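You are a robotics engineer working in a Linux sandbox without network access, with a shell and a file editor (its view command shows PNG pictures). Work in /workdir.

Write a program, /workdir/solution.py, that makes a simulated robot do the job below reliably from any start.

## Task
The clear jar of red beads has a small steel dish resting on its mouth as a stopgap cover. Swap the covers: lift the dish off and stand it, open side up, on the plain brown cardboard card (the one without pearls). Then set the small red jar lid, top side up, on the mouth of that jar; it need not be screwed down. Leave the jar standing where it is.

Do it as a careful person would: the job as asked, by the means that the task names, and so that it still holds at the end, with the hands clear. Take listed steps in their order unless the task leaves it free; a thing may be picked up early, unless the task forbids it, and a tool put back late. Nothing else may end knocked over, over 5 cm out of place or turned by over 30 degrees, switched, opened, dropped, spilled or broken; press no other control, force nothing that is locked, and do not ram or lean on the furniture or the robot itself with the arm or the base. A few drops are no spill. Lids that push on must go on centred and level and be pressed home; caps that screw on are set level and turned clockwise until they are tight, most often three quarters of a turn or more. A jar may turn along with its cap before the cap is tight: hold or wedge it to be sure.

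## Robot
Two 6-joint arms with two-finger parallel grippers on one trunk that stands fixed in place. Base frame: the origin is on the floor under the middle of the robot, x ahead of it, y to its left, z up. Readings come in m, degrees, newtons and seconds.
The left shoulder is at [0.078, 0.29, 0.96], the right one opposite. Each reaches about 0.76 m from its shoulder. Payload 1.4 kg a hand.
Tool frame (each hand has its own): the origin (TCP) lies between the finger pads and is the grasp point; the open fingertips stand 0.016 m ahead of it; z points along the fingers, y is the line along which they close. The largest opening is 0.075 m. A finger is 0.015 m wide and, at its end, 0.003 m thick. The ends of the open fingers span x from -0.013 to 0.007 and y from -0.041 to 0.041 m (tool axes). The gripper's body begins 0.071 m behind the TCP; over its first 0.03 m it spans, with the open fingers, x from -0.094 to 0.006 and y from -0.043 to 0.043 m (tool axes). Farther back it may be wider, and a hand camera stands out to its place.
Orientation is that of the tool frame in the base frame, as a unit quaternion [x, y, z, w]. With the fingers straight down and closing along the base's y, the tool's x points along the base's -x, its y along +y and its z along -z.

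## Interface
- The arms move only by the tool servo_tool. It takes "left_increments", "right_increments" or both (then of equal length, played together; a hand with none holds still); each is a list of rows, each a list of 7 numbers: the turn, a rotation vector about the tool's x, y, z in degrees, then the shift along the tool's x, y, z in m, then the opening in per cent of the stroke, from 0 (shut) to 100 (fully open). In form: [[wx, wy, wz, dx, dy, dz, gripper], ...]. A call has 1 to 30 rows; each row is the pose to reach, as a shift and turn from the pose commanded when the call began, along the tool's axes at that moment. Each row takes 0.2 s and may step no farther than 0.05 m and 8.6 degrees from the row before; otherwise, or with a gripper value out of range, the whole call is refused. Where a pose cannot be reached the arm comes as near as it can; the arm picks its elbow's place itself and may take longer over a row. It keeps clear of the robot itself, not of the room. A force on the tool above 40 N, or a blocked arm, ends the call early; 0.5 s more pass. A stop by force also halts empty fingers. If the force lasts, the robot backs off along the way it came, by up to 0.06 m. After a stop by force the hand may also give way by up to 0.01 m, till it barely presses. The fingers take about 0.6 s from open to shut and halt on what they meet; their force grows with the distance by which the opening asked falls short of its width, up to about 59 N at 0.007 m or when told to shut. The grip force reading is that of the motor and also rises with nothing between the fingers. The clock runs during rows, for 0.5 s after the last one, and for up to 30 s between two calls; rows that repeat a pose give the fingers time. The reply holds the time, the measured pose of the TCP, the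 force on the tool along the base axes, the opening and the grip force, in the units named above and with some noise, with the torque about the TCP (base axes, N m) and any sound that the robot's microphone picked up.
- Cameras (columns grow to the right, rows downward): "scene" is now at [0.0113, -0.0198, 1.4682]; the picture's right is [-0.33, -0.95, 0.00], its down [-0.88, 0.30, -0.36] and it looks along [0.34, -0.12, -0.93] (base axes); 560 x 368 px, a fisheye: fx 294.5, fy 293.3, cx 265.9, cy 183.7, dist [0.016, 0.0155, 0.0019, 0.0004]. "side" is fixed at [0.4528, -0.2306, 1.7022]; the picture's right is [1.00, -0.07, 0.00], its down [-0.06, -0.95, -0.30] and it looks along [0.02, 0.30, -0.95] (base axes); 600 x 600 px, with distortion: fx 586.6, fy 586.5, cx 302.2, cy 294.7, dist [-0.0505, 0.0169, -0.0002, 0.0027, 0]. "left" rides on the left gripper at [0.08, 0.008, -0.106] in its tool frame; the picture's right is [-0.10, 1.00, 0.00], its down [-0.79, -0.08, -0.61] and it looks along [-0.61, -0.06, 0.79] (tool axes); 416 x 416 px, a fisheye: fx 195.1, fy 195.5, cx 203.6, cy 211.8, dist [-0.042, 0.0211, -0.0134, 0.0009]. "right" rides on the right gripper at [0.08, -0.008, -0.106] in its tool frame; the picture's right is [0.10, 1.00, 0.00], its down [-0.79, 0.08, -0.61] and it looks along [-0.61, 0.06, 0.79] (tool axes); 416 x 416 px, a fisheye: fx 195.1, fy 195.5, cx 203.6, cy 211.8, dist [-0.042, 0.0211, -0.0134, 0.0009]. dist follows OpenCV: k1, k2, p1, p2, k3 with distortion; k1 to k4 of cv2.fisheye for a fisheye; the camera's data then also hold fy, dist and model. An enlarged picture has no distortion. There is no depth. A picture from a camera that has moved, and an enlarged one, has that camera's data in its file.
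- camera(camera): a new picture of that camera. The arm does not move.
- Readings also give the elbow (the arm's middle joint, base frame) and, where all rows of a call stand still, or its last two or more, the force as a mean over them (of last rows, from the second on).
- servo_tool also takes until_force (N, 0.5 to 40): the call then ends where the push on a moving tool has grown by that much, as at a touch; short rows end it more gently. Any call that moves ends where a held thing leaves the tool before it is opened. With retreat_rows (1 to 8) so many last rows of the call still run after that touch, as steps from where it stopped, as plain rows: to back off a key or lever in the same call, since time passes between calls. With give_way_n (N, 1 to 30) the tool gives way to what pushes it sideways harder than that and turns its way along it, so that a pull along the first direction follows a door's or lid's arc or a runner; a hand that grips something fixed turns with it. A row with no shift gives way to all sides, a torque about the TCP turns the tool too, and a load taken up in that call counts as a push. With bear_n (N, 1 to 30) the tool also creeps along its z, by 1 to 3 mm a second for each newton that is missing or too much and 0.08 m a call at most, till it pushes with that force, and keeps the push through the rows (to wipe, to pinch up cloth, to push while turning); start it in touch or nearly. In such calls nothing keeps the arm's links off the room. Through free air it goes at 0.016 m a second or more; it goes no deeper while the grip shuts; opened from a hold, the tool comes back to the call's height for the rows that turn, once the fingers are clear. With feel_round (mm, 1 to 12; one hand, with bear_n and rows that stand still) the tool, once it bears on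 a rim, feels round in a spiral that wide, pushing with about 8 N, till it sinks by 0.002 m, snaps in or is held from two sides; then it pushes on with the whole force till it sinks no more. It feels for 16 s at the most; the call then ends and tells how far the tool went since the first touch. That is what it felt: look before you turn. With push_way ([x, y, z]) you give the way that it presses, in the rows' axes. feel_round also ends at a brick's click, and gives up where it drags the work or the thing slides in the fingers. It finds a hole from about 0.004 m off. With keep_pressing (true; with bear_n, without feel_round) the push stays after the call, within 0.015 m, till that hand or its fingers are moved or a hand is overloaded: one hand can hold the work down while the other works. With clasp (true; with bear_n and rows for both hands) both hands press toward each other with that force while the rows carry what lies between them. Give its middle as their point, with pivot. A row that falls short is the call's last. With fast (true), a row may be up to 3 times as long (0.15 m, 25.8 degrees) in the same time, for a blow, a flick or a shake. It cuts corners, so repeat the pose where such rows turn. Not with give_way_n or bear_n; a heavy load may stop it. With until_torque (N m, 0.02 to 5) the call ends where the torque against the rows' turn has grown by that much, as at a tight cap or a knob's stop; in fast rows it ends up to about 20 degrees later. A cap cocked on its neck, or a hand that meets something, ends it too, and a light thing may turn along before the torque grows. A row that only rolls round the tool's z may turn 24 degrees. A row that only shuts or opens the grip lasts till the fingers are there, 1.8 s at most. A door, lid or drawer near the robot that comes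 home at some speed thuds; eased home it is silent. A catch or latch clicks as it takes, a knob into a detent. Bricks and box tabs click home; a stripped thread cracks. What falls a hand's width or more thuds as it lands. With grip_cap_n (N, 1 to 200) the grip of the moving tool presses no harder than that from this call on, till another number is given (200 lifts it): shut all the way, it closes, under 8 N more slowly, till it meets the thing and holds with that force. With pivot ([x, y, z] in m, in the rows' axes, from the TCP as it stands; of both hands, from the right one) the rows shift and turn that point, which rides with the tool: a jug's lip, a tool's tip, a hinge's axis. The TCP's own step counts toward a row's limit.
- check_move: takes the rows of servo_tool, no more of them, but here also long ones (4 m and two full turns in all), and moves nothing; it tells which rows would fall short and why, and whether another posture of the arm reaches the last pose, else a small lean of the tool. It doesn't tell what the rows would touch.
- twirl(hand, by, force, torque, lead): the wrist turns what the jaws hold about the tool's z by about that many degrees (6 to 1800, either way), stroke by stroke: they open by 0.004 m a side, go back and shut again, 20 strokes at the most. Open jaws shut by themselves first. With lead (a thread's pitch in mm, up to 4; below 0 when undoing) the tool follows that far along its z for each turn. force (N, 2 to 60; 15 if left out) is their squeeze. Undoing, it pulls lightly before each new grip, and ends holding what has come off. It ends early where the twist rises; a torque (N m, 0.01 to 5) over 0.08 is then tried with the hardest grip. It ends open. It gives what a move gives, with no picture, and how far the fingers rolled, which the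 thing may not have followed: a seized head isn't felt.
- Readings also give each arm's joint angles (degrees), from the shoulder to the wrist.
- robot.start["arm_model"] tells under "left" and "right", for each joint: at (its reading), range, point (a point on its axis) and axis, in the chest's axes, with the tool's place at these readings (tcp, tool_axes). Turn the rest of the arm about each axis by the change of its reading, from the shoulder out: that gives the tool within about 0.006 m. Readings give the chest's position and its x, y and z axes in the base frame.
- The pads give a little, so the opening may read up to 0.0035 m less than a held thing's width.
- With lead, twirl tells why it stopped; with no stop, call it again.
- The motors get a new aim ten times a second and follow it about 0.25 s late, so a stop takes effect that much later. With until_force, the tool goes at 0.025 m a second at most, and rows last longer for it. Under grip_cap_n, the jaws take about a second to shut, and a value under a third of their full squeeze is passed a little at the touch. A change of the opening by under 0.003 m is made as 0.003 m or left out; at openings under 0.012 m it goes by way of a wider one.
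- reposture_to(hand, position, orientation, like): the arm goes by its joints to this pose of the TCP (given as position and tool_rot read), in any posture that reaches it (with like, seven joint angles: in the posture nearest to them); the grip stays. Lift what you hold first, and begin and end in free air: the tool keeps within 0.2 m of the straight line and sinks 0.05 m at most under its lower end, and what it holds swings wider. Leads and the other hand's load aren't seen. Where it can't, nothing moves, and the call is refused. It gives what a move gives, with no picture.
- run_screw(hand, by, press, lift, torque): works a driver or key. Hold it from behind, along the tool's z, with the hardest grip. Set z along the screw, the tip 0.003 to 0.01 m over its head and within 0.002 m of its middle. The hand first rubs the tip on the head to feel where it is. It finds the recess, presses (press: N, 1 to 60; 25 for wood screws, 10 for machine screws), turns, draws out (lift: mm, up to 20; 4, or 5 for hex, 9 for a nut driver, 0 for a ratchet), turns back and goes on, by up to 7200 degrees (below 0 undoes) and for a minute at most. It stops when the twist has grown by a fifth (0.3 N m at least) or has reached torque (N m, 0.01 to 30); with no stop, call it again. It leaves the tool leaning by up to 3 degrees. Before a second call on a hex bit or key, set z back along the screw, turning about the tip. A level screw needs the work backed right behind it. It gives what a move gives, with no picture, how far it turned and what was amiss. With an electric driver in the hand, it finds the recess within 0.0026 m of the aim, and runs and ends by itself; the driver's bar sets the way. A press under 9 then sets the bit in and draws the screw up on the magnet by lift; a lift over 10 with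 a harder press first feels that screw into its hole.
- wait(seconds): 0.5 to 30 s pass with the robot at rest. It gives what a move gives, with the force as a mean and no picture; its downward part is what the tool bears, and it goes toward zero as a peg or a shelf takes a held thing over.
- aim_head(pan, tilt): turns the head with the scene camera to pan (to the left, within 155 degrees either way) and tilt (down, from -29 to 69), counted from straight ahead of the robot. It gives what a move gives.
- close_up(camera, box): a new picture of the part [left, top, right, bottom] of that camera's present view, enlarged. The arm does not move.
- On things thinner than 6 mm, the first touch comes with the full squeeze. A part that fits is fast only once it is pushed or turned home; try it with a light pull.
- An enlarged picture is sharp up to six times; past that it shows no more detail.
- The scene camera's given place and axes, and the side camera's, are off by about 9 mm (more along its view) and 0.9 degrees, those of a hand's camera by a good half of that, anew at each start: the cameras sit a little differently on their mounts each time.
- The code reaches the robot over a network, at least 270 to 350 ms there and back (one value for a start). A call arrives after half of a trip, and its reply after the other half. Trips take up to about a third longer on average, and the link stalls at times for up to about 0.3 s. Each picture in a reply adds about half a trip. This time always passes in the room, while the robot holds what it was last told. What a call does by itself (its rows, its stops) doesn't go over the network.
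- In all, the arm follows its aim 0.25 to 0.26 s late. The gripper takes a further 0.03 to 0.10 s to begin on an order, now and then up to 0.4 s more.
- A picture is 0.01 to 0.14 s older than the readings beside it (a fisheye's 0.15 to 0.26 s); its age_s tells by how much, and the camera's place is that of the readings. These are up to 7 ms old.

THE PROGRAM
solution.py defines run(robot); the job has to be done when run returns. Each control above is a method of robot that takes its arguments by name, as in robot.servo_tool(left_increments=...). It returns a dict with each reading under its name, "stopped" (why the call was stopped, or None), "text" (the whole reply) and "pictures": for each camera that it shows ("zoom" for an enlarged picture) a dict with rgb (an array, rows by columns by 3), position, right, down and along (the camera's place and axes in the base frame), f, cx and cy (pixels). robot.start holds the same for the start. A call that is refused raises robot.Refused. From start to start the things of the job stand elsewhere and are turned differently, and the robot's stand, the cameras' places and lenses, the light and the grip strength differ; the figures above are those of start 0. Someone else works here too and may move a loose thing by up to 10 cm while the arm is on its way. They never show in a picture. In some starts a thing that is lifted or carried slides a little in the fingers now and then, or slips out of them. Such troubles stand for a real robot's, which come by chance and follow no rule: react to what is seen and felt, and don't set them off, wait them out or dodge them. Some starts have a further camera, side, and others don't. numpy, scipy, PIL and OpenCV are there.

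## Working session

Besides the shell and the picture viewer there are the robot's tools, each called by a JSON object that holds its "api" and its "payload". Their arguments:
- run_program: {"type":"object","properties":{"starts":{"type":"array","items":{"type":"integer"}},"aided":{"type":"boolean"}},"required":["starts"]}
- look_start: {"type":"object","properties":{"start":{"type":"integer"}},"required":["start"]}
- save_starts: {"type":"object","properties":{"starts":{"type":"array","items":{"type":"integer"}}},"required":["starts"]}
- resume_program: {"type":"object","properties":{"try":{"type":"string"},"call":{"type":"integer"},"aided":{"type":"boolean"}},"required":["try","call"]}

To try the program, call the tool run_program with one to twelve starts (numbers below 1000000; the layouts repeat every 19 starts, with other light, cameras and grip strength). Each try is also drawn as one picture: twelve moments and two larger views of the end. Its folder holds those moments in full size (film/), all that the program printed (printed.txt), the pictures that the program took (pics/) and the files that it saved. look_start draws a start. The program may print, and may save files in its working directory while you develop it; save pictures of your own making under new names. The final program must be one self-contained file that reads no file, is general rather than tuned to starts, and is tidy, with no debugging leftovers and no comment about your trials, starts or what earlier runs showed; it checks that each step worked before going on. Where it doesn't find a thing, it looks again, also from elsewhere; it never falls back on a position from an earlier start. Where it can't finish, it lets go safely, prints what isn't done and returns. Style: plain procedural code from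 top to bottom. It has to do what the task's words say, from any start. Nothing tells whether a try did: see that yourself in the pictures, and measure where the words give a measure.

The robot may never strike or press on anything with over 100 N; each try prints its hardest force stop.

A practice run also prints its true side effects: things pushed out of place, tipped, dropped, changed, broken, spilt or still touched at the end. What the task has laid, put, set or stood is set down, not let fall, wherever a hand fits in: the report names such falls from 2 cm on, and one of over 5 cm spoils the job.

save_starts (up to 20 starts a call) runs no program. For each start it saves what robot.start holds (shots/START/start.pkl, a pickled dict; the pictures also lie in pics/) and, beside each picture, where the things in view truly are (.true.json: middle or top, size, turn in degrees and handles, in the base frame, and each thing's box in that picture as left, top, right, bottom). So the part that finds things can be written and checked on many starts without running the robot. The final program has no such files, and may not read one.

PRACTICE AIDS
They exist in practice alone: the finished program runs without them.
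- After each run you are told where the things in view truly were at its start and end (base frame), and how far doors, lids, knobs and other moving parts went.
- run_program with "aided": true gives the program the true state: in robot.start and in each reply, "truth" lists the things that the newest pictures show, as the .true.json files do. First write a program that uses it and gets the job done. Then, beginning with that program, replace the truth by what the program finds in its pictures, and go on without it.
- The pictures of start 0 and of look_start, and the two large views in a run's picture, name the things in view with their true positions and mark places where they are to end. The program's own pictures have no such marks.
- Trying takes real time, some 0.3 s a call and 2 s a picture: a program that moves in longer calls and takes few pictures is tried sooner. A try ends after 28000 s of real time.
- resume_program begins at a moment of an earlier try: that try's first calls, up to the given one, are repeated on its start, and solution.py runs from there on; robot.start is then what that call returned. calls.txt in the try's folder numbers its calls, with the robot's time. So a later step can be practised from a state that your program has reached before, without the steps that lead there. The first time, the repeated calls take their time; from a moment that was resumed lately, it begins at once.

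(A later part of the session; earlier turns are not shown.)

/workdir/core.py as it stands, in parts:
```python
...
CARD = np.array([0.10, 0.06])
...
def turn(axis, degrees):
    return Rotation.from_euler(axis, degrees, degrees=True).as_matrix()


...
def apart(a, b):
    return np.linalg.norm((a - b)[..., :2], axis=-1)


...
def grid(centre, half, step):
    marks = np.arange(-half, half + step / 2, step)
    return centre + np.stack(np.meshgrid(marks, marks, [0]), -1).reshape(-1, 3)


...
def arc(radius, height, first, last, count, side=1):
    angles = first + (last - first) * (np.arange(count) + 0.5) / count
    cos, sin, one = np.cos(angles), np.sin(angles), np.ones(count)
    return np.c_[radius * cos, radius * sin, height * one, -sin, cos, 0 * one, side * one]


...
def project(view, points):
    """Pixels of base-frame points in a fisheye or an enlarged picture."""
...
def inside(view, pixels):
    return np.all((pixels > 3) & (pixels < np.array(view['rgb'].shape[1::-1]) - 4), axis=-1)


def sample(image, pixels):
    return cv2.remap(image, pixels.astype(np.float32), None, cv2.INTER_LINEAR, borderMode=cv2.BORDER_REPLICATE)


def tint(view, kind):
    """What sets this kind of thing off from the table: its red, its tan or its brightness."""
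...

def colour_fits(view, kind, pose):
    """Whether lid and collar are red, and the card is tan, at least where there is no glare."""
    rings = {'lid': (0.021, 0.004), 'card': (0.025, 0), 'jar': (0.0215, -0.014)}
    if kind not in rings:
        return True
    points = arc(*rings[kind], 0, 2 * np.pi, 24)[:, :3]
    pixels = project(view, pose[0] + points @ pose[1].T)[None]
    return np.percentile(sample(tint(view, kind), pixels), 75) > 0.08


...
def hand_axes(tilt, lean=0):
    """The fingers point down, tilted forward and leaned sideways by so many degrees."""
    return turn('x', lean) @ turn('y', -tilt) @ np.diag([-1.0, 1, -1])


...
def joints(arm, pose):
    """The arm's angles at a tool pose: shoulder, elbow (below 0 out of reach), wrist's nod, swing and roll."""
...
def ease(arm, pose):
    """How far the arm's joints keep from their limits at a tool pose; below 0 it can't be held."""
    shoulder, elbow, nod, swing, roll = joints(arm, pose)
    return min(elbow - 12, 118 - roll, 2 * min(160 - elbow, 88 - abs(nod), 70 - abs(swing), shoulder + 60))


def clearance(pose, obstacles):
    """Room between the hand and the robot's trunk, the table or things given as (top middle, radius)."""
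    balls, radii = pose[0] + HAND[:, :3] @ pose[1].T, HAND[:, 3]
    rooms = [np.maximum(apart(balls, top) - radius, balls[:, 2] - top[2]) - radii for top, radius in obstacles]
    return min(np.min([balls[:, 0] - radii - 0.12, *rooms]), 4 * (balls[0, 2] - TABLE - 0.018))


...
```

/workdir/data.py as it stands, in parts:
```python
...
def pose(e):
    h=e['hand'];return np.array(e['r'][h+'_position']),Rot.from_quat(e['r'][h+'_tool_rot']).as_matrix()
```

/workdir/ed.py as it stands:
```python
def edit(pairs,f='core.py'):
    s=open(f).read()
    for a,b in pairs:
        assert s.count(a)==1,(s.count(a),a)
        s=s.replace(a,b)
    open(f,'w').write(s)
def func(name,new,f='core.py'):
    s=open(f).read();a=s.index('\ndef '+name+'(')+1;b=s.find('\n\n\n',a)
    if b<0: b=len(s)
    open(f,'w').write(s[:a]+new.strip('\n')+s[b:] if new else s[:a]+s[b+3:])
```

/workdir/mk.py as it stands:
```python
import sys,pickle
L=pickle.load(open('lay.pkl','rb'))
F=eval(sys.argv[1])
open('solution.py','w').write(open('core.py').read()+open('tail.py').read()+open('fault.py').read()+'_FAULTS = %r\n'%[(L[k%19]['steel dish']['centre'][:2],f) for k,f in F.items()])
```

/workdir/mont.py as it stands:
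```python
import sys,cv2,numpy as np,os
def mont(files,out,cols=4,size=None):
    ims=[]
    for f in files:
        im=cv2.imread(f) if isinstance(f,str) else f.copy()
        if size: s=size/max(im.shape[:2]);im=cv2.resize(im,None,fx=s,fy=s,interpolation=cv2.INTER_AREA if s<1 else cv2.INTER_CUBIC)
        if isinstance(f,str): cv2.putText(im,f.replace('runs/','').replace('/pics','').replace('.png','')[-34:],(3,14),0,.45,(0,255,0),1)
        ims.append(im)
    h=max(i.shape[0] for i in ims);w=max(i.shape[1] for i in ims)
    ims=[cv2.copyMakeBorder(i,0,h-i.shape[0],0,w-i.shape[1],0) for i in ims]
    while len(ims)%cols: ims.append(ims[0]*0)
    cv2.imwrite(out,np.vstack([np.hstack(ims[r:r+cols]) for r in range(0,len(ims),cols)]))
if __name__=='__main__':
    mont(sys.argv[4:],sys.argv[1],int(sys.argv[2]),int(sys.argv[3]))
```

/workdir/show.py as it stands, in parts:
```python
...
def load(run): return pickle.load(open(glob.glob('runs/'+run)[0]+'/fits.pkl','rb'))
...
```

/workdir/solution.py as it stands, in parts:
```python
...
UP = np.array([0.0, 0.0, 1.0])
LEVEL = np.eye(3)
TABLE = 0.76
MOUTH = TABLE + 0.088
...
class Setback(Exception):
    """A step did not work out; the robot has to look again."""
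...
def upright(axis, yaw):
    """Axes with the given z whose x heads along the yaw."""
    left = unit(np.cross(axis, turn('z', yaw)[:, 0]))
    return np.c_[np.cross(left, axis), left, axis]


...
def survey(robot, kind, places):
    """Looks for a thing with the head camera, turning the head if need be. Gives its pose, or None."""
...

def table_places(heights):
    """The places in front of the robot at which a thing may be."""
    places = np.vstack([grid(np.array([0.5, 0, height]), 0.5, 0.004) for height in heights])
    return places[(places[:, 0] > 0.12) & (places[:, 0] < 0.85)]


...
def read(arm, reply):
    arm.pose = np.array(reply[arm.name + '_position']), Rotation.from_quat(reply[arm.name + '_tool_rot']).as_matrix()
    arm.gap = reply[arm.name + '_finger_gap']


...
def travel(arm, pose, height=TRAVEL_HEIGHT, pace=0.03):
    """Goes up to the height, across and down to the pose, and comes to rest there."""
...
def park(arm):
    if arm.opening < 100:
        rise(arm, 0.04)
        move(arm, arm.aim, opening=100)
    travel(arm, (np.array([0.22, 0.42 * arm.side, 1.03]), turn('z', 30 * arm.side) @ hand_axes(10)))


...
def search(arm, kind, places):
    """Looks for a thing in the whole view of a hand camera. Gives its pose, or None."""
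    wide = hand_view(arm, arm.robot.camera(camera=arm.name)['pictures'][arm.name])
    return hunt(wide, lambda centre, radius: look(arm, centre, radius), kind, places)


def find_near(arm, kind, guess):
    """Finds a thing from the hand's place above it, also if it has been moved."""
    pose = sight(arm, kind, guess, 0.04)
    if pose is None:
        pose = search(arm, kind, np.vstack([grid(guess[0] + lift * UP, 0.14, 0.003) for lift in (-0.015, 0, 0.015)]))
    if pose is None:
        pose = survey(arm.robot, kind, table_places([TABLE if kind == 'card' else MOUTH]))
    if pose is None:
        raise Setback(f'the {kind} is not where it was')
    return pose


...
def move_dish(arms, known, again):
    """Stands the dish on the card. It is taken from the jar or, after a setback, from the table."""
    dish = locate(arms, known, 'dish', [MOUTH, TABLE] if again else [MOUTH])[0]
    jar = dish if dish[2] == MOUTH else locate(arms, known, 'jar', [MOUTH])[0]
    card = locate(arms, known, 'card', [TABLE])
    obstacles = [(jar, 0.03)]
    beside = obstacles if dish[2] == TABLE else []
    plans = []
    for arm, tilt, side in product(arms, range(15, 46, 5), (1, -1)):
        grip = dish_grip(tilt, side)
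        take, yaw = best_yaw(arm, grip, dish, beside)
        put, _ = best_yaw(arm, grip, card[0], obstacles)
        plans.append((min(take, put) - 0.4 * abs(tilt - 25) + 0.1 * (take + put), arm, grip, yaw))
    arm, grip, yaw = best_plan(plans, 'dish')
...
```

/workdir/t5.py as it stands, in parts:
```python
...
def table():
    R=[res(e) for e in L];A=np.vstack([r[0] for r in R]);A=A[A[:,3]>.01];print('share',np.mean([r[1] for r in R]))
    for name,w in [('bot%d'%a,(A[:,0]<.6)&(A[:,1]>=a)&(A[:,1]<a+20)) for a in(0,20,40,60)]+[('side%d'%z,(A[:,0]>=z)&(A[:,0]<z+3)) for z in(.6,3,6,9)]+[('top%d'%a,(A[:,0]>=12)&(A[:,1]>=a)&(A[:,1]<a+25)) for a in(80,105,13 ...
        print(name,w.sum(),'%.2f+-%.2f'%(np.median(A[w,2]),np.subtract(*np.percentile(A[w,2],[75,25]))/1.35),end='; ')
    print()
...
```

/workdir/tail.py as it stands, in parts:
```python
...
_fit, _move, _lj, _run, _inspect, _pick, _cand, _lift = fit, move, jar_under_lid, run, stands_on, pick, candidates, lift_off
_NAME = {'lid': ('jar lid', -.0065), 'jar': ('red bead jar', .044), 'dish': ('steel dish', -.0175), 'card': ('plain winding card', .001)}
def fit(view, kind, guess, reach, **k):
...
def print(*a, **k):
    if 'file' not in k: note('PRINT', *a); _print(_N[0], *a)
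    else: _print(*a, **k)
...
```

```bash
cd /workdir && cat show.py; python show.py 4 380 032_start2:44,49,106,115,117,121,86,92
```

```text
import sys,pickle,re,glob,numpy as np,cv2
from core import *
from mont import mont
def load(run): return pickle.load(open(glob.glob('runs/'+run)[0]+'/fits.pkl','rb'))
def draw(e,text,S=1):
    v=e['view'];im=cv2.resize(v['rgb'][:,:,::-1],None,fx=S,fy=S,interpolation=cv2.INTER_CUBIC)
    if e['pose'] is not None:
        px,_=trace(v,outline_of(e['kind'],(v['position']-e['pose'][0])@e['pose'][1]),*e['pose'])
        for a in px:
            if np.abs(a).max()<3000: cv2.circle(im,tuple(int(x) for x in ((a+.5)*S-.5)*16),18,(0,255,0) if e['share']>.5 else (255,0,255),-1,cv2.LINE_AA,4)
    cv2.putText(im,text,(3,18),0,.6,(255,255,0),2);return im
if __name__=='__main__':
    ims=[]
    for spec in sys.argv[3:]:
        run,sel=spec.split(':');L=load(run)
        for i,e in enumerate(L):
            if (re.fullmatch(r'[\d,-]+',sel) and any(int(r.split('-')[0])<=i<=int(r.split('-')[-1]) for r in sel.split(','))) or re.search(sel,e['who']+' '+e['kind']):
                ims.append(draw(e,'%s #%d %s %.2f'%(run.split('start')[-1],i,e['kind'],e['share'])))
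    mont(ims,'pics/m.png',int(sys.argv[1]),int(sys.argv[2]));print(len(ims))
8
```

View /workdir/pics/m.png

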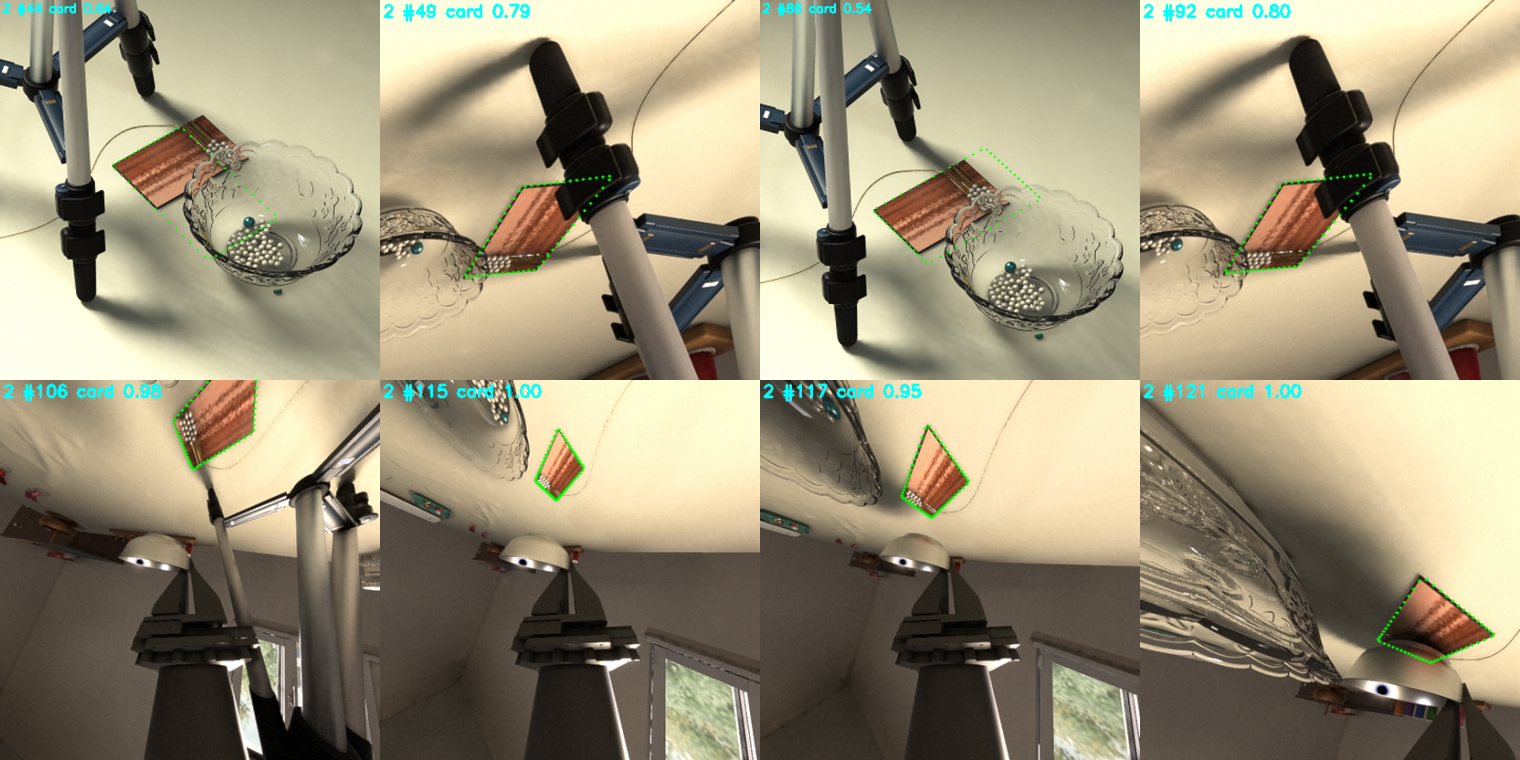

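```bash
cd /workdir && cat > t12.py <<'E'
import glob,pickle,numpy as np,cv2,re
from core import *
from mont import mont
L=pickle.load(open('lay.pkl','rb'))
print(L[2].keys())
for k in (0,2,5,9):
    print({n:(np.round(t['centre'],3).tolist(),t.get('size')) for n,t in L[k].items() if 'card' in n})
rows=[];ims=[]
def patch(view,pose):
    u,v=np.meshgrid(np.linspace(-.046,.046,47),np.linspace(-.026,.026,27))
    pts=pose[0]+np.stack([u,v,0*u],-1)@pose[1].T
    px=project(view,pts)
    return sample(view['rgb'],px),inside(view,px)
for d in sorted(glob.glob('runs/0[23]*_start*')):
    try: F=pickle.load(open(d+'/fits.pkl','rb'))
    except Exception: continue
    s=int(d.split('start')[1]); c=np.array(L[s%19]['plain winding card']['centre'])
    for i,e in enumerate(F):
        if e['kind']=='card' and e['who'].startswith('hunt') and e['share']>0.5:
            p,ins=patch(e['view'],e['pose'])
            rows.append((d,i,e['share'],apart(e['pose'][0],c),p,e['pose'][0][2]))
pickle.dump(rows,open('cards.pkl','wb'))
print(len(rows))
for d,i,sh,ap,p,z in rows[-110:]:
    im=cv2.resize(p[:,:,::-1],(188,108)); im=cv2.copyMakeBorder(im,20,60,0,0,cv2.BORDER_CONSTANT)
    cv2.putText(im,'%s %.2f %s'%(d.split('start')[1],sh,'T' if ap<.05 else 'F'),(2,15),0,.5,(255,255,0),1); ims.append(im)
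mont(ims,'pics/m.png',14,110)
E
python t12.py
```

```text
dict_keys(['steel dish', 'plain winding card', 'jar lid', 'red bead jar', 'teal floss', 'upper front lock', 'front leg section', 'lower front lock', 'front leg foot section', 'front tripod leg', 'teal floss reel', 'front leg brace', 'tripod', 'tilt lock knob', 'glass bowl', 'pan head'])
{'plain winding card': ([0.428, 0.139, 0.761], [0.1, 0.06, 0.002])}
{'plain winding card': ([0.327, 0.157, 0.761], [0.1, 0.06, 0.002])}
{'plain winding card': ([0.406, 0.098, 0.761], [0.1, 0.06, 0.002])}
{'plain winding card': ([0.354, 0.137, 0.761], [0.1, 0.06, 0.002])}
57
```

View /workdir/pics/m.png

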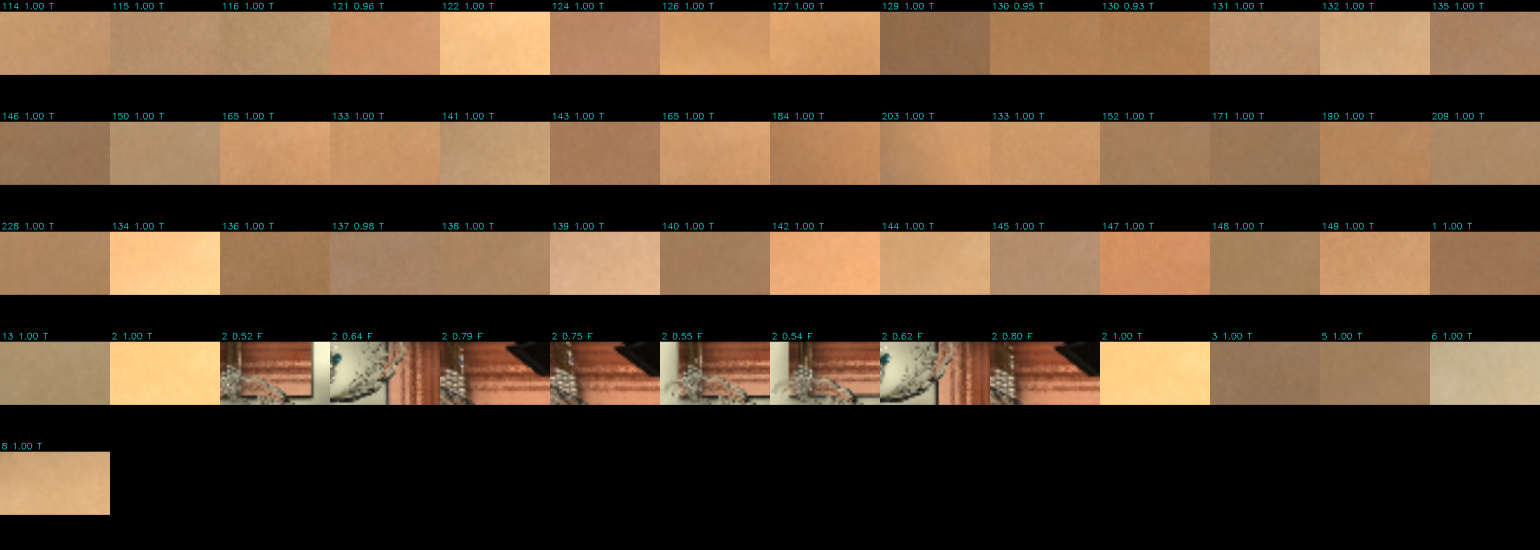

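```bash
cd /workdir && awk '$1>=96 && $1<=120' runs/032_start2/notes.txt | grep -v " fit " | cut -c1-200; echo; grep -v "  move" runs/032_start7/notes.txt | cut -c1-200 | head -60
```

```text
96   move move l at [ 219.9  418.6 1027.9] by [-120.9  237.2   -4.7] lead [0.1 1.4 2.1] gap 74.7 elb 92
96 PICK dish left [328.4 180.3 760. ] yaw -14 tilt 47 grip [25.1 34.9 33.1] ease 40
97   move move l at [311.6 140.2 961.9] by [  91.7 -278.4  -66. ] lead [ 0.6 -1.1 -1.9] gap 74.7 elb 117
98   move move l at [312.2 138.6 903.9] by [  0.6  -1.6 -58. ] lead [ 0.   0.5 -2.4] gap 74.7 elb 128
100   move move l at [312.2 110.  884.9] by [  0.1 -29.  -18.9] lead [ 3.4 -2.7  0.8] gap 37.8 elb 126
102   move move l at [317.8 105.  859.6] by [  5.1  -5.1 -25.1] lead [0. 0. 0.] gap 37.8 elb 129
104   move move l at [317.8 105.1 859.5] by [-0.2  0.1  0.2] lead [0. 0. 0.] gap 37.8 elb 129
106   move move l at [317.7 105.2 859.5] by [-0.2  0.1  0.2] lead [0. 0. 0.] gap 37.8 elb 129
108   move move l at [317.7 105.3 859.4] by [-0.2  0.1  0.3] lead [0. 0. 0.] gap 37.8 elb 129
110   move move l at [317.7 105.4 859.3] by [-0.2  0.1  0.2] lead [0. 0. 0.] gap 37.8 elb 129
112   move move l at [317.7 105.5 859.2] by [-0.2  0.1  0.2] lead [0. 0. 0.] gap 37.8 elb 129
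114   move move l at [317.9 105.7 859. ] by [0.1 0.2 0. ] lead [0. 0. 0.] gap 37.8 elb 130
116   move move l at [317.8 105.7 859. ] by [0.  0.1 0.2] lead [0. 0. 0.] gap 37.8 elb 129
118   move move l at [317.8 105.8 858.9] by [0.  0.2 0.1] lead [0. 0. 0.] gap 37.8 elb 129
119 PRINT the hand does not get to the dish
120   move move l at [316.1 107.7 891.8] by [-1.5  1.9 33. ] lead [ 1.5 -1.9  7. ] gap 37.8 elb 125

0 PRINT fault ('blind',)
1 fit 0 calibrate<run fingers share 1.00 at [258.3  67.2 980.7] moved [-4.1  0.8  4. ] tilt [-0.6  0.3]
2 fit 1 calibrate<run fingers share 0.97 at [ 239.  -477.9 1020.3] moved [-5.1  0.6 -3. ] tilt [-0.1 -0.6]
6 hunt 2 dish [array([644., -16., 848.]), array([596.,  44., 848.]), array([768.,  64., 848.]), array([464., 236., 848.]), array([480., -36., 848.])]
7 fit 3 hunt<search dish share 0.39 at [665.5 -24.  837.4] moved [ 21.5  -8.  -10.6] tilt [ 1.1 -1.2] err [155.5  60.  -10.1] 0
8 fit 4 hunt<search dish share 0.29 at [599.3  37.2 846.1] moved [ 3.3 -6.8 -1.9] tilt [ 2.1 -0.4] err [ 89.3 121.2  -1.4] 0
9 fit 5 hunt<search dish share 0.30 at [748.4  72.3 857.4] moved [-19.6   8.3   9.4] tilt [0.2 1. ] err [238.4 156.3   9.9] 0
10 fit 6 hunt<search dish share 0.41 at [475.4 236.1 840.5] moved [11.4  0.1 -7.5] tilt [-0.1 -0.7] err [-34.6 320.1  -7. ] 0
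11 fit 7 hunt<search dish share 0.47 at [497.2 -53.1 837.1] moved [ 17.2 -17.1 -10.9] tilt [0.7 0.1] err [-12.8  30.9 -10.4] 0
14 hunt 8 dish [array([240., 304., 848.]), array([ 640., -280.,  848.]), array([ 660., -196.,  848.]), array([632.,  84., 848.]), array([ 404., -160.,  848.])]
15 fit 9 hunt<search dish share 0.51 at [240.3 328.5 840. ] moved [ 0.3 24.5 -8. ] tilt [ 1.4 -0.2] err [-269.7  412.5   -7.5] 0
16 fit 10 hunt<search dish share 0.36 at [ 663.  -277.8  836.2] moved [ 23.    2.2 -11.8] tilt [0.  0.2] err [ 153.  -193.8  -11.3] 0
17 fit 11 hunt<search dish share 0.32 at [ 645.8 -189.5  859.5] moved [-14.2   6.5  11.5] tilt [ 0.4 -1.2] err [ 135.8 -105.5   12. ] 0
18 fit 12 hunt<search dish share 0.21 at [653.4  88.6 843.5] moved [21.4  4.6 -4.5] tilt [-0.1 -0.5] err [143.4 172.6  -4. ] 0
19 fit 13 hunt<search dish share 0.35 at [ 408.3 -161.8  850.8] moved [ 4.3 -1.8  2.8] tilt [-0.4 -0.9] err [-101.7  -77.8    3.3] 0
20 PRINT the dish is not to be seen
24 hunt 14 dish [array([644., -16., 848.]), array([ 848., -144.,  760.]), array([ 600., -156.,  760.]), array([536., 240., 760.]), array([596.,  44., 848.])]
25 fit 15 hunt<search dish share 0.38 at [665.7 -24.6 837.3] moved [ 21.7  -8.6 -10.7] tilt [ 1.3 -1.5] err [155.7  59.4 -10.2] 0
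26 fit 16 hunt<search dish share 0.32 at [ 843.  -152.1  764. ] moved [-5.  -8.1  4. ] tilt [1.  2.6] err [333.  -68.1 -83.5] 0
27 fit 17 hunt<search dish share 0.52 at [ 571.5 -155.   776.6] moved [-28.5   1.   16.6] tilt [0.1 0.5] err [ 61.5 -71.  -70.9] 0
28 fit 18 hunt<search dish share 0.41 at [547.5 223.2 753.6] moved [ 11.5 -16.8  -6.4] tilt [-0.7  0.5] err [ 37.5 307.2 -93.9] 0
29 fit 19 hunt<search dish share 0.34 at [616.7  54.4 848.3] moved [20.7 10.4  0.3] tilt [ 1.1 -2. ] err [106.7 138.4   0.8] 0
32 hunt 20 dish [array([ 848., -280.,  760.]), array([240., 304., 848.]), array([ 640., -276.,  848.]), array([588., -28., 760.]), array([ 792., -180.,  760.])]
33 fit 21 hunt<search dish share 0.38 at [ 847.5 -289.6  765.4] moved [-0.5 -9.6  5.4] tilt [-0.8 -1.5] err [ 337.5 -205.6  -82.1] 0
34 fit 22 hunt<search dish share 0.50 at [241.3 309.2 846.6] moved [ 1.3  5.2 -1.4] tilt [0.6 1. ] err [-268.7  393.2   -0.9] 0
35 fit 23 hunt<search dish share 0.36 at [ 643.8 -267.   840.6] moved [ 3.8  9.  -7.4] tilt [ 2.2 -0.9] err [ 133.8 -183.    -6.9] 0
36 fit 24 hunt<search dish share 0.40 at [574.3 -56.3 776.6] moved [-13.7 -28.3  16.6] tilt [ 0.9 -2.2] err [ 64.3  27.7 -70.9] 0
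37 fit 25 hunt<search dish share 0.40 at [ 779.  -178.5  773.8] moved [-13.    1.5  13.8] tilt [0.2 1.2] err [269.  -94.5 -73.7] 0
38 PRINT the dish is not to be seen
42 hunt 26 dish [array([ 848., -136.,  760.]), array([640., -12., 848.]), array([ 604., -160.,  760.]), array([532., 240., 760.]), array([592.,  44., 848.])]
43 fit 27 hunt<search dish share 0.28 at [ 841.1 -149.2  763.8] moved [ -6.9 -13.2   3.8] tilt [-1.1  0.4] err [331.1 -65.2 -83.7] 0
44 fit 28 hunt<search dish share 0.36 at [643.8  -9.7 843.5] moved [ 3.8  2.3 -4.5] tilt [1.8 0.3] err [133.8  74.3  -4. ] 0
45 fit 29 hunt<search dish share 0.55 at [ 574.8 -158.7  775.4] moved [-29.2   1.3  15.4] tilt [0.1 0.7] err [ 64.8 -74.7 -72.1] 0
46 fit 30 hunt<search dish share 0.43 at [547.2 223.8 750.8] moved [ 15.2 -16.2  -9.2] tilt [-0.7  0.1] err [ 37.2 307.8 -96.7] 0
47 fit 31 hunt<search dish share 0.31 at [613.5  32.9 839. ] moved [ 21.5 -11.1  -9. ] tilt [ 1.7 -0.4] err [103.5 116.9  -8.5] 0
50 hunt 32 jar [array([436., -56., 848.]), array([428.,  16., 848.]), array([532., 268., 848.]), array([740., 268., 848.]), array([848.,  80., 848.])]
51 fit 33 hunt<search jar share 0.41 at [445.3 -74.2 834.1] moved [  9.3 -18.2 -13.9] tilt [ 0.3 -0.3] err [-64.7   9.8 -13.9] 0
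52 fit 34 hunt<search jar share 0.41 at [426.4  17.1 849.8] moved [-1.6  1.1  1.8] tilt [-0.2  1.9] err [-83.6 101.1   1.8] 0
53 fit 35 hunt<search jar share 0.38 at [524.  269.4 859.2] moved [-8.   1.4 11.2] tilt [-1.   0.1] err [ 14.  353.4  11.2] 0
54 fit 36 hunt<search jar share 0.37 at [749.4 245.7 859.4] moved [  9.4 -22.3  11.4] tilt [0.9 0.4] err [239.4 329.7  11.4] 0
55 fit 37 hunt<search jar share 0.53 at [843.4  85.2 855.4] moved [-4.6  5.2  7.4] tilt [ 1.5 -0.9] err [333.4 169.2   7.4] 0
58 hunt 38 jar [array([532.,  96., 848.]), array([792.,   0., 848.]), array([ 424., -208.,  848.]), array([720.,  88., 848.]), array([752.,  52., 848.])]
59 fit 39 hunt<search jar share 0.42 at [536.   87.6 855.6] moved [ 4.  -8.4  7.6] tilt [0.5 0.2] err [ 26.  171.6   7.6] 0
60 fit 40 hunt<search jar share 0.47 at [775.8  -7.  855.8] moved [-16.2  -7.    7.8] tilt [1.2 1.3] err [265.8  77.    7.8] 0
61 fit 41 hunt<search jar share 0.43 at [ 442.5 -201.1  827.6] moved [ 18.5   6.9 -20.4] tilt [ 0.6 -0.1] err [ -67.5 -117.1  -20.4] 0
62 fit 42 hunt<search jar share 0.41 at [701.7  87.5 858.5] moved [-18.3  -0.5  10.5] tilt [ 0.2 -0.2] err [191.7 171.5  10.5] 0
63 fit 43 hunt<search jar share 0.42 at [734.7  51.1 856.1] moved [-17.3  -0.9   8.1] tilt [-0.4  0.8] err [224.7 135.1   8.1] 0
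64 PRINT the jar is not to be seen
68 hunt 44 dish [array([ 848., -140.,  760.]), array([ 600., -156.,  760.]), array([644., -12., 848.]), array([596.,  44., 848.]), array([532., 240., 760.])]
69 fit 45 hunt<search dish share 0.28 at [ 834.1 -152.7  765.6] moved [-13.9 -12.7   5.6] tilt [0.2 1.7] err [324.1 -68.7 -81.9] 0
70 fit 46 hunt<search dish share 0.58 at [ 571.5 -153.9  777. ] moved [-28.5   2.1  17. ] tilt [ 0.2 -1. ] err [ 61.5 -69.9 -70.5] 0
71 fit 47 hunt<search dish share 0.39 at [654.2 -17.3 841.7] moved [10.2 -5.3 -6.3] tilt [ 2.4 -0.8] err [144.2  66.7  -5.8] 0
72 fit 48 hunt<search dish share 0.32 at [613.5  31.  839.9] moved [ 17.5 -13.   -8.1] tilt [1.9 0.2] err [103.5 115.   -7.6] 0
73 fit 49 hunt<search dish share 0.45 at [537.2 237.2 762.5] moved [ 5.2 -2.8  2.5] tilt [-0.5 -1.6] err [ 27.2 321.2 -85. ] 0
76 hunt 50 jar [array([436., -56., 848.]), array([428.,  16., 848.]), array([740., 272., 848.]), array([848.,  80., 848.]), array([532., 268., 848.])]
77 fit 51 hunt<search jar share 0.41 at [448.2 -66.3 836.8] moved [ 12.2 -10.3 -11.2] tilt [ 0.7 -1.2] err [-61.8  17.7 -11.2] 0
78 fit 52 hunt<search jar share 0.36 at [416.9  27.  859.5] moved [-11.1  11.   11.5] tilt [ 1.1 -0.4] err [-93.1 111.   11.5] 0
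79 fit 53 hunt<search jar share 0.37 at [728.  265.8 860.8] moved [-12.   -6.2  12.8] tilt [ 0.6 -0. ] err [218.  349.8  12.8] 0
80 fit 54 hunt<search jar share 0.50 at [840.6  81.4 855.8] moved [-7.4  1.4  7.8] tilt [0.7 0.4] err [330.6 165.4   7.8] 0
81 fit 55 hunt<search jar share 0.37 at [556.3 269.9 837.5] moved [ 24.3   1.9 -10.5] tilt [ 0.5 -0.1] err [ 46.3 353.9 -10.5] 0
```

```bash
cd /workdir && python - <<'E'
import pickle,numpy as np,cv2
rows=pickle.load(open('cards.pkl','rb'))
T=[];F=[]
for d,i,sh,ap,p,z in rows:
    g=np.log(p.astype(float).mean(2)+20)[::2,::2]
    m=np.median(np.abs(np.diff(g,axis=0))),np.median(np.abs(np.diff(g,axis=1))), np.median(np.hypot(*np.gradient(g)))
    (T if ap<.05 else F).append(m)
print(np.max(T,0),np.min(F,0))
E
```

```text
[0.01455896 0.01455896 0.01553944] [0.06230731 0.06296954 0.120377  ]
```

```bash
cd /workdir && python show.py 4 380 032_start7:2,3,7,8,9,17,32,38
```

```text
8
```

View /workdir/pics/m.png

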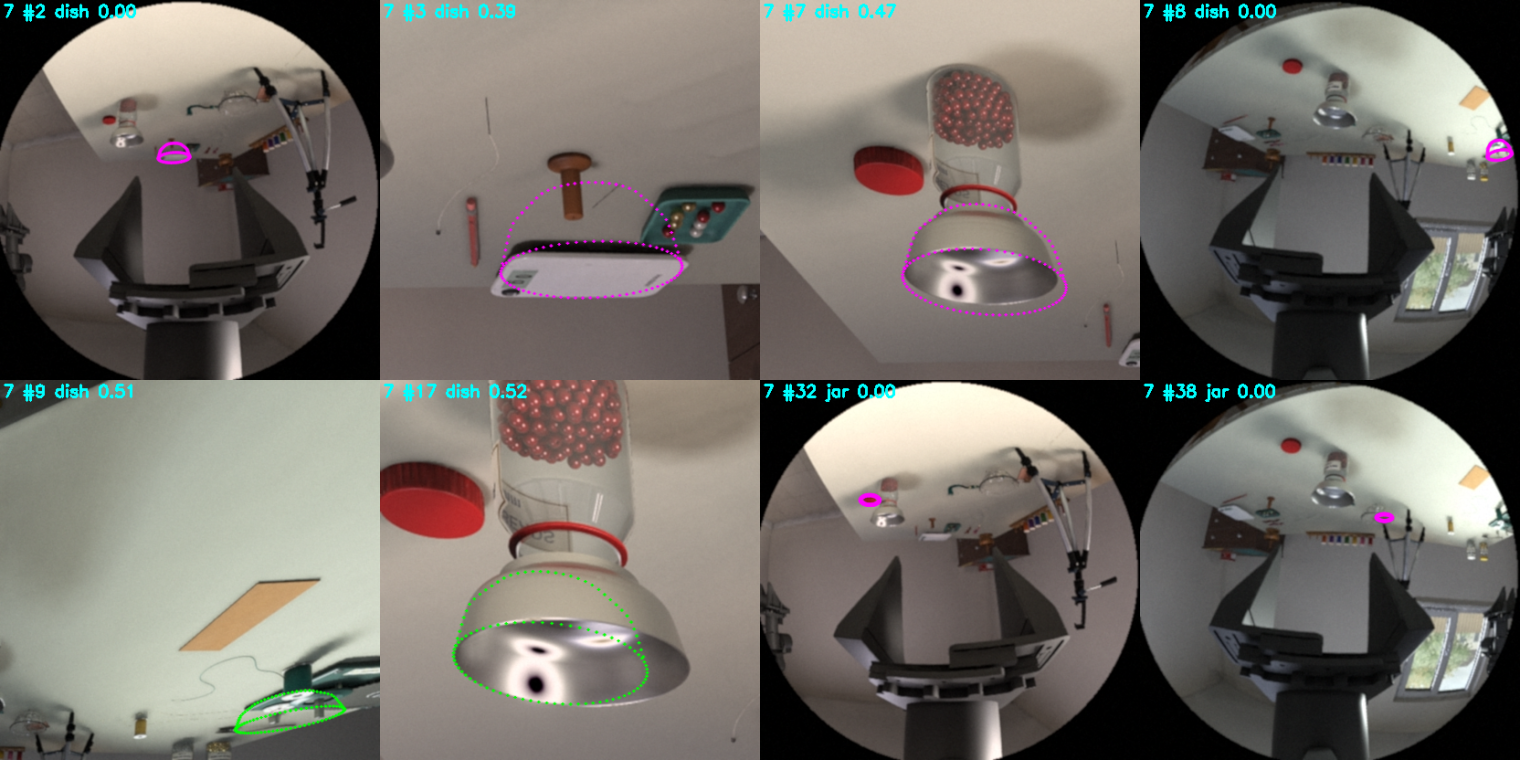

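```bash
cd /workdir && cat ed.py && python - <<'E'
from ed import *
func('colour_fits','''def looks_right(view, kind, pose):
    """Whether lid and collar are red where there is no glare, and the card is tan and plain."""
    if kind == 'dish':
        return True
    if kind == 'card':
        pixels = project(view, pose[0] + (grid(np.zeros(3), 0.45, 0.05) * [*CARD, 0]) @ pose[1].T).reshape(19, 19, 2)
        pattern = np.hypot(*np.gradient(sample(tint(view, 'dish'), pixels)))
        return np.median(pattern) < 0.02 and np.median(sample(tint(view, kind), pixels)) > 0.08
    ring = arc(0.021, 0.004, 0, 2 * np.pi, 24) if kind == 'lid' else arc(0.0215, -0.014, 0, 2 * np.pi, 24)
    pixels = project(view, pose[0] + ring[:, :3] @ pose[1].T)[None]
    return np.percentile(sample(tint(view, kind), pixels), 75) > 0.08
''')
edit([("colour_fits(view, kind, pose):\n            best","looks_right(view, kind, pose):\n            best")])
E
cat > t13.py <<'E'
import glob,pickle,numpy as np,cv2,re
from core import *
L=pickle.load(open('lay.pkl','rb'))
R={}
for d in sorted(glob.glob('runs/0[23]*_start*')):
    try: F=pickle.load(open(d+'/fits.pkl','rb'))
    except Exception: continue
    s=int(d.split('start')[1]); c=np.array(L[s%19]['plain winding card']['centre'])
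    for i,e in enumerate(F):
        if e['kind']=='card' and e['share']>0.5 and (e['who'].startswith('hunt') or e['who'].startswith('sight')):
            view,pose=e['view'],e['pose']
            pixels = project(view, pose[0] + (grid(np.zeros(3), 0.45, 0.05) * [*CARD, 0]) @ pose[1].T).reshape(19, 19, 2)
            pattern = np.hypot(*np.gradient(sample(tint(view, 'dish'), pixels)))
            R.setdefault((e['who'].split('<')[0],apart(pose[0],c)<.06),[]).append((np.median(pattern),np.median(sample(tint(view,'card'),pixels))))
for k,v in R.items():
    v=np.array(v);print(k,len(v),np.percentile(v[:,0],[0,50,95,100]).round(4),np.percentile(v[:,1],[0,5,50,100]).round(3))
from types import SimpleNamespace as S
for side in (1,-1):
  arm=S(base=np.array([.06,.3*side,.96]))
  for x,z,t in ((.3,1.1,12),(.3,1.07,12),(.28,1.08,15),(.32,1.08,15)):
    p=(np.array([x,.14*side,z]),turn('z',-15*side)@hand_axes(t));print(side,x,z,t,np.round(joints(arm,p)),round(ease(arm,p)))
E
python t13.py
```

```text
def edit(pairs,f='core.py'):
    s=open(f).read()
    for a,b in pairs:
        assert s.count(a)==1,(s.count(a),a)
        s=s.replace(a,b)
    open(f,'w').write(s)
def func(name,new,f='core.py'):
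    s=open(f).read();a=s.index('\ndef '+name+'(')+1;b=s.find('\n\n\n',a)
    if b<0: b=len(s)
    open(f,'w').write(s[:a]+new.strip('\n')+s[b:] if new else s[:a]+s[b+3:])
('hunt', np.True_) 49 [0.0029 0.0045 0.0056 0.0059] [0.337 0.362 0.375 0.402]
('sight', np.True_) 192 [0.0028 0.0066 0.0247 0.0371] [0.28  0.316 0.371 0.434]
('hunt', np.False_) 8 [0.0571 0.0649 0.0692 0.0704] [0.041 0.043 0.27  0.357]
('sight', np.False_) 9 [0.0406 0.0602 0.0752 0.0798] [0.107 0.118 0.338 0.425]
1 0.3 1.1 12 [  9.  51. 108.   4.  18.] -40
1 0.3 1.07 12 [  6.  63. 100.   4.  18.] -24
1 0.28 1.08 15 [ 0. 66. 99.  5. 20.] -23
1 0.32 1.08 15 [ 8. 58. 99.  4. 16.] -23
-1 0.3 1.1 12 [  9.  51. 108.  -4.  18.] -40
-1 0.3 1.07 12 [  6.  63. 100.  -4.  18.] -24
-1 0.28 1.08 15 [ 0. 66. 99. -5. 20.] -23
-1 0.32 1.08 15 [ 8. 58. 99. -4. 16.] -23
```

```bash
cd /workdir && python - <<'E'
from core import *
from types import SimpleNamespace as S
arm=S(base=np.array([.06,.3,.96]))
for t in (0,8,15,22):
  for x in (.22,.26,.3):
    for y in (.12,.18):
      best=None
      for z in np.arange(.96,1.15,.01):
        p=(np.array([x,y,z]),turn('z',-20)@hand_axes(t))
        if ease(arm,p)>4: best=(round(z,2),np.round(joints(arm,p)),round(clearance(p,[]),3))
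      print(t,x,y,best)
E
```

```text
0 0.22 0.12 (np.float64(0.96), array([ 2., 93., 85.,  0., 24.]), np.float64(-0.003))
0 0.22 0.18 (np.float64(0.96), array([ -6., 101.,  85.,   0.,  14.]), np.float64(-0.003))
0 0.26 0.12 (np.float64(0.96), array([ 8., 86., 85.,  0., 19.]), np.float64(0.037))
0 0.26 0.18 (np.float64(0.96), array([ 1., 94., 85.,  0.,  9.]), np.float64(0.037))
0 0.3 0.12 None
0 0.3 0.18 (np.float64(0.96), array([ 9., 86., 85.,  0.,  6.]), np.float64(0.077))
8 0.22 0.12 (np.float64(0.99), array([-5., 92., 85.,  4., 26.]), np.float64(-0.016))
8 0.22 0.18 (np.float64(0.98), array([-14., 102.,  84.,   2.,  15.]), np.float64(-0.016))
8 0.26 0.12 (np.float64(0.99), array([ 1., 86., 85.,  3., 20.]), np.float64(0.024))
8 0.26 0.18 (np.float64(0.99), array([-6., 94., 85.,  1., 10.]), np.float64(0.024))
8 0.3 0.12 (np.float64(0.99), array([ 8., 79., 85.,  2., 16.]), np.float64(0.064))
8 0.3 0.18 (np.float64(0.99), array([ 1., 86., 84.,  1.,  6.]), np.float64(0.064))
15 0.22 0.12 (np.float64(1.01), array([-10.,  92.,  85.,   7.,  28.]), np.float64(-0.026))
15 0.22 0.18 (np.float64(1.01), array([-19.,  99.,  86.,   4.,  16.]), np.float64(-0.026))
15 0.26 0.12 (np.float64(1.02), array([-4., 85., 85.,  6., 21.]), np.float64(0.014))
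15 0.26 0.18 (np.float64(1.02), array([-12.,  92.,  86.,   3.,  11.]), np.float64(0.014))
15 0.3 0.12 (np.float64(1.02), array([ 3., 78., 85.,  4., 16.]), np.float64(0.054))
15 0.3 0.18 (np.float64(1.02), array([-4., 85., 84.,  2.,  6.]), np.float64(0.054))
22 0.22 0.12 (np.float64(1.04), array([-14.,  90.,  86.,  11.,  29.]), np.float64(-0.035))
22 0.22 0.18 (np.float64(1.03), array([-24.,  98.,  85.,   7.,  18.]), np.float64(-0.035))
22 0.26 0.12 (np.float64(1.05), array([-8., 83., 86.,  9., 22.]), np.float64(0.005))
22 0.26 0.18 (np.float64(1.04), array([-17.,  92.,  84.,   4.,  11.]), np.float64(0.005))
22 0.3 0.12 (np.float64(1.05), array([-2., 77., 84.,  7., 17.]), np.float64(0.045))
22 0.3 0.18 (np.float64(1.05), array([-9., 84., 84.,  3.,  7.]), np.float64(0.045))
```

```bash
cd /workdir && python - <<'E'
from ed import *
edit([("np.median(pattern) < 0.02 and","np.median(pattern) < 0.025 and")])
func('table_places','''def table_places(heights, near=None):
    """The places in front of the robot at which a thing may be: all, or those near where it last stood."""
    places = np.vstack([grid(np.array([0.5, 0, height]), 0.5, 0.004) for height in heights])
    places = places[(places[:, 0] > 0.12) & (places[:, 0] < 0.85)]
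    return places if near is None else places[apart(places, near[0]) < 0.15]
''')
edit([("table_places([TABLE if kind == 'card' else MOUTH]))","table_places([TABLE if kind == 'card' else MOUTH], guess))")])
func('locate','''def look_around(arm, kind, places):
    """Looks for a thing with a hand held high over the table. Gives its pose, or None."""
    for tilt, height in ((25, 1.06), (10, 1.02)):
        travel(arm, (np.array([0.3, 0.16 * arm.side, height]), turn('z', -20 * arm.side) @ hand_axes(tilt)))
        pose = search(arm, kind, places)
        if pose is not None:
            break
    park(arm)
    return pose


def locate(arms, known, kind, heights):
    """Finds a thing that stands at one of the heights, with the head or else with a hand, and notes its pose.

    A thing that shows from nowhere may lie under another one; then it is sought where it was last seen.
    """
    places = table_places(heights, known.get(kind) if kind in ('card', 'jar') else None)
    pose = survey(arms[0].robot, kind, places)
    for arm in arms:
        if pose is None:
            pose = look_around(arm, kind, places)
    if pose is not None:
        height = min(heights, key=lambda level: abs(level - pose[0][2]))
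        known[kind] = np.r_[pose[0][:2], height], upright(UP, np.degrees(np.arctan2(*pose[1][1::-1, 0])))
    if kind not in known:
        raise Setback(f'the {kind} is not to be seen')
    return known[kind]
''')
edit([("""    jar = dish if dish[2] == MOUTH else locate(arms, known, 'jar', [MOUTH])[0]
    card = locate(arms, known, 'card', [TABLE])
""","""    if dish[2] == MOUTH:
        known['jar'] = dish, LEVEL
    jar = dish if dish[2] == MOUTH else locate(arms, known, 'jar', [MOUTH])[0]
    covered = dish[2] == TABLE and 'card' in known and apart(dish, known['card'][0]) < 0.06
    card = known['card'] if covered else locate(arms, known, 'card', [TABLE])
""")])
E
python mk.py "{2:('doubt','dish'),7:('blind',),4:('drop','dish',2,0.5),9:('drop','lid',2,0.5),11:('shift','card',0.06,-0.07),14:('shift','jar',-0.05,0.08),15:('shift','dish',0.03,0.09),17:('drop','dish',3,0.9),18:('lose','card',2),1:('blind',)}" && python -c "import ast;ast.parse(open('solution.py').read())"
```

```text
(no output)
```

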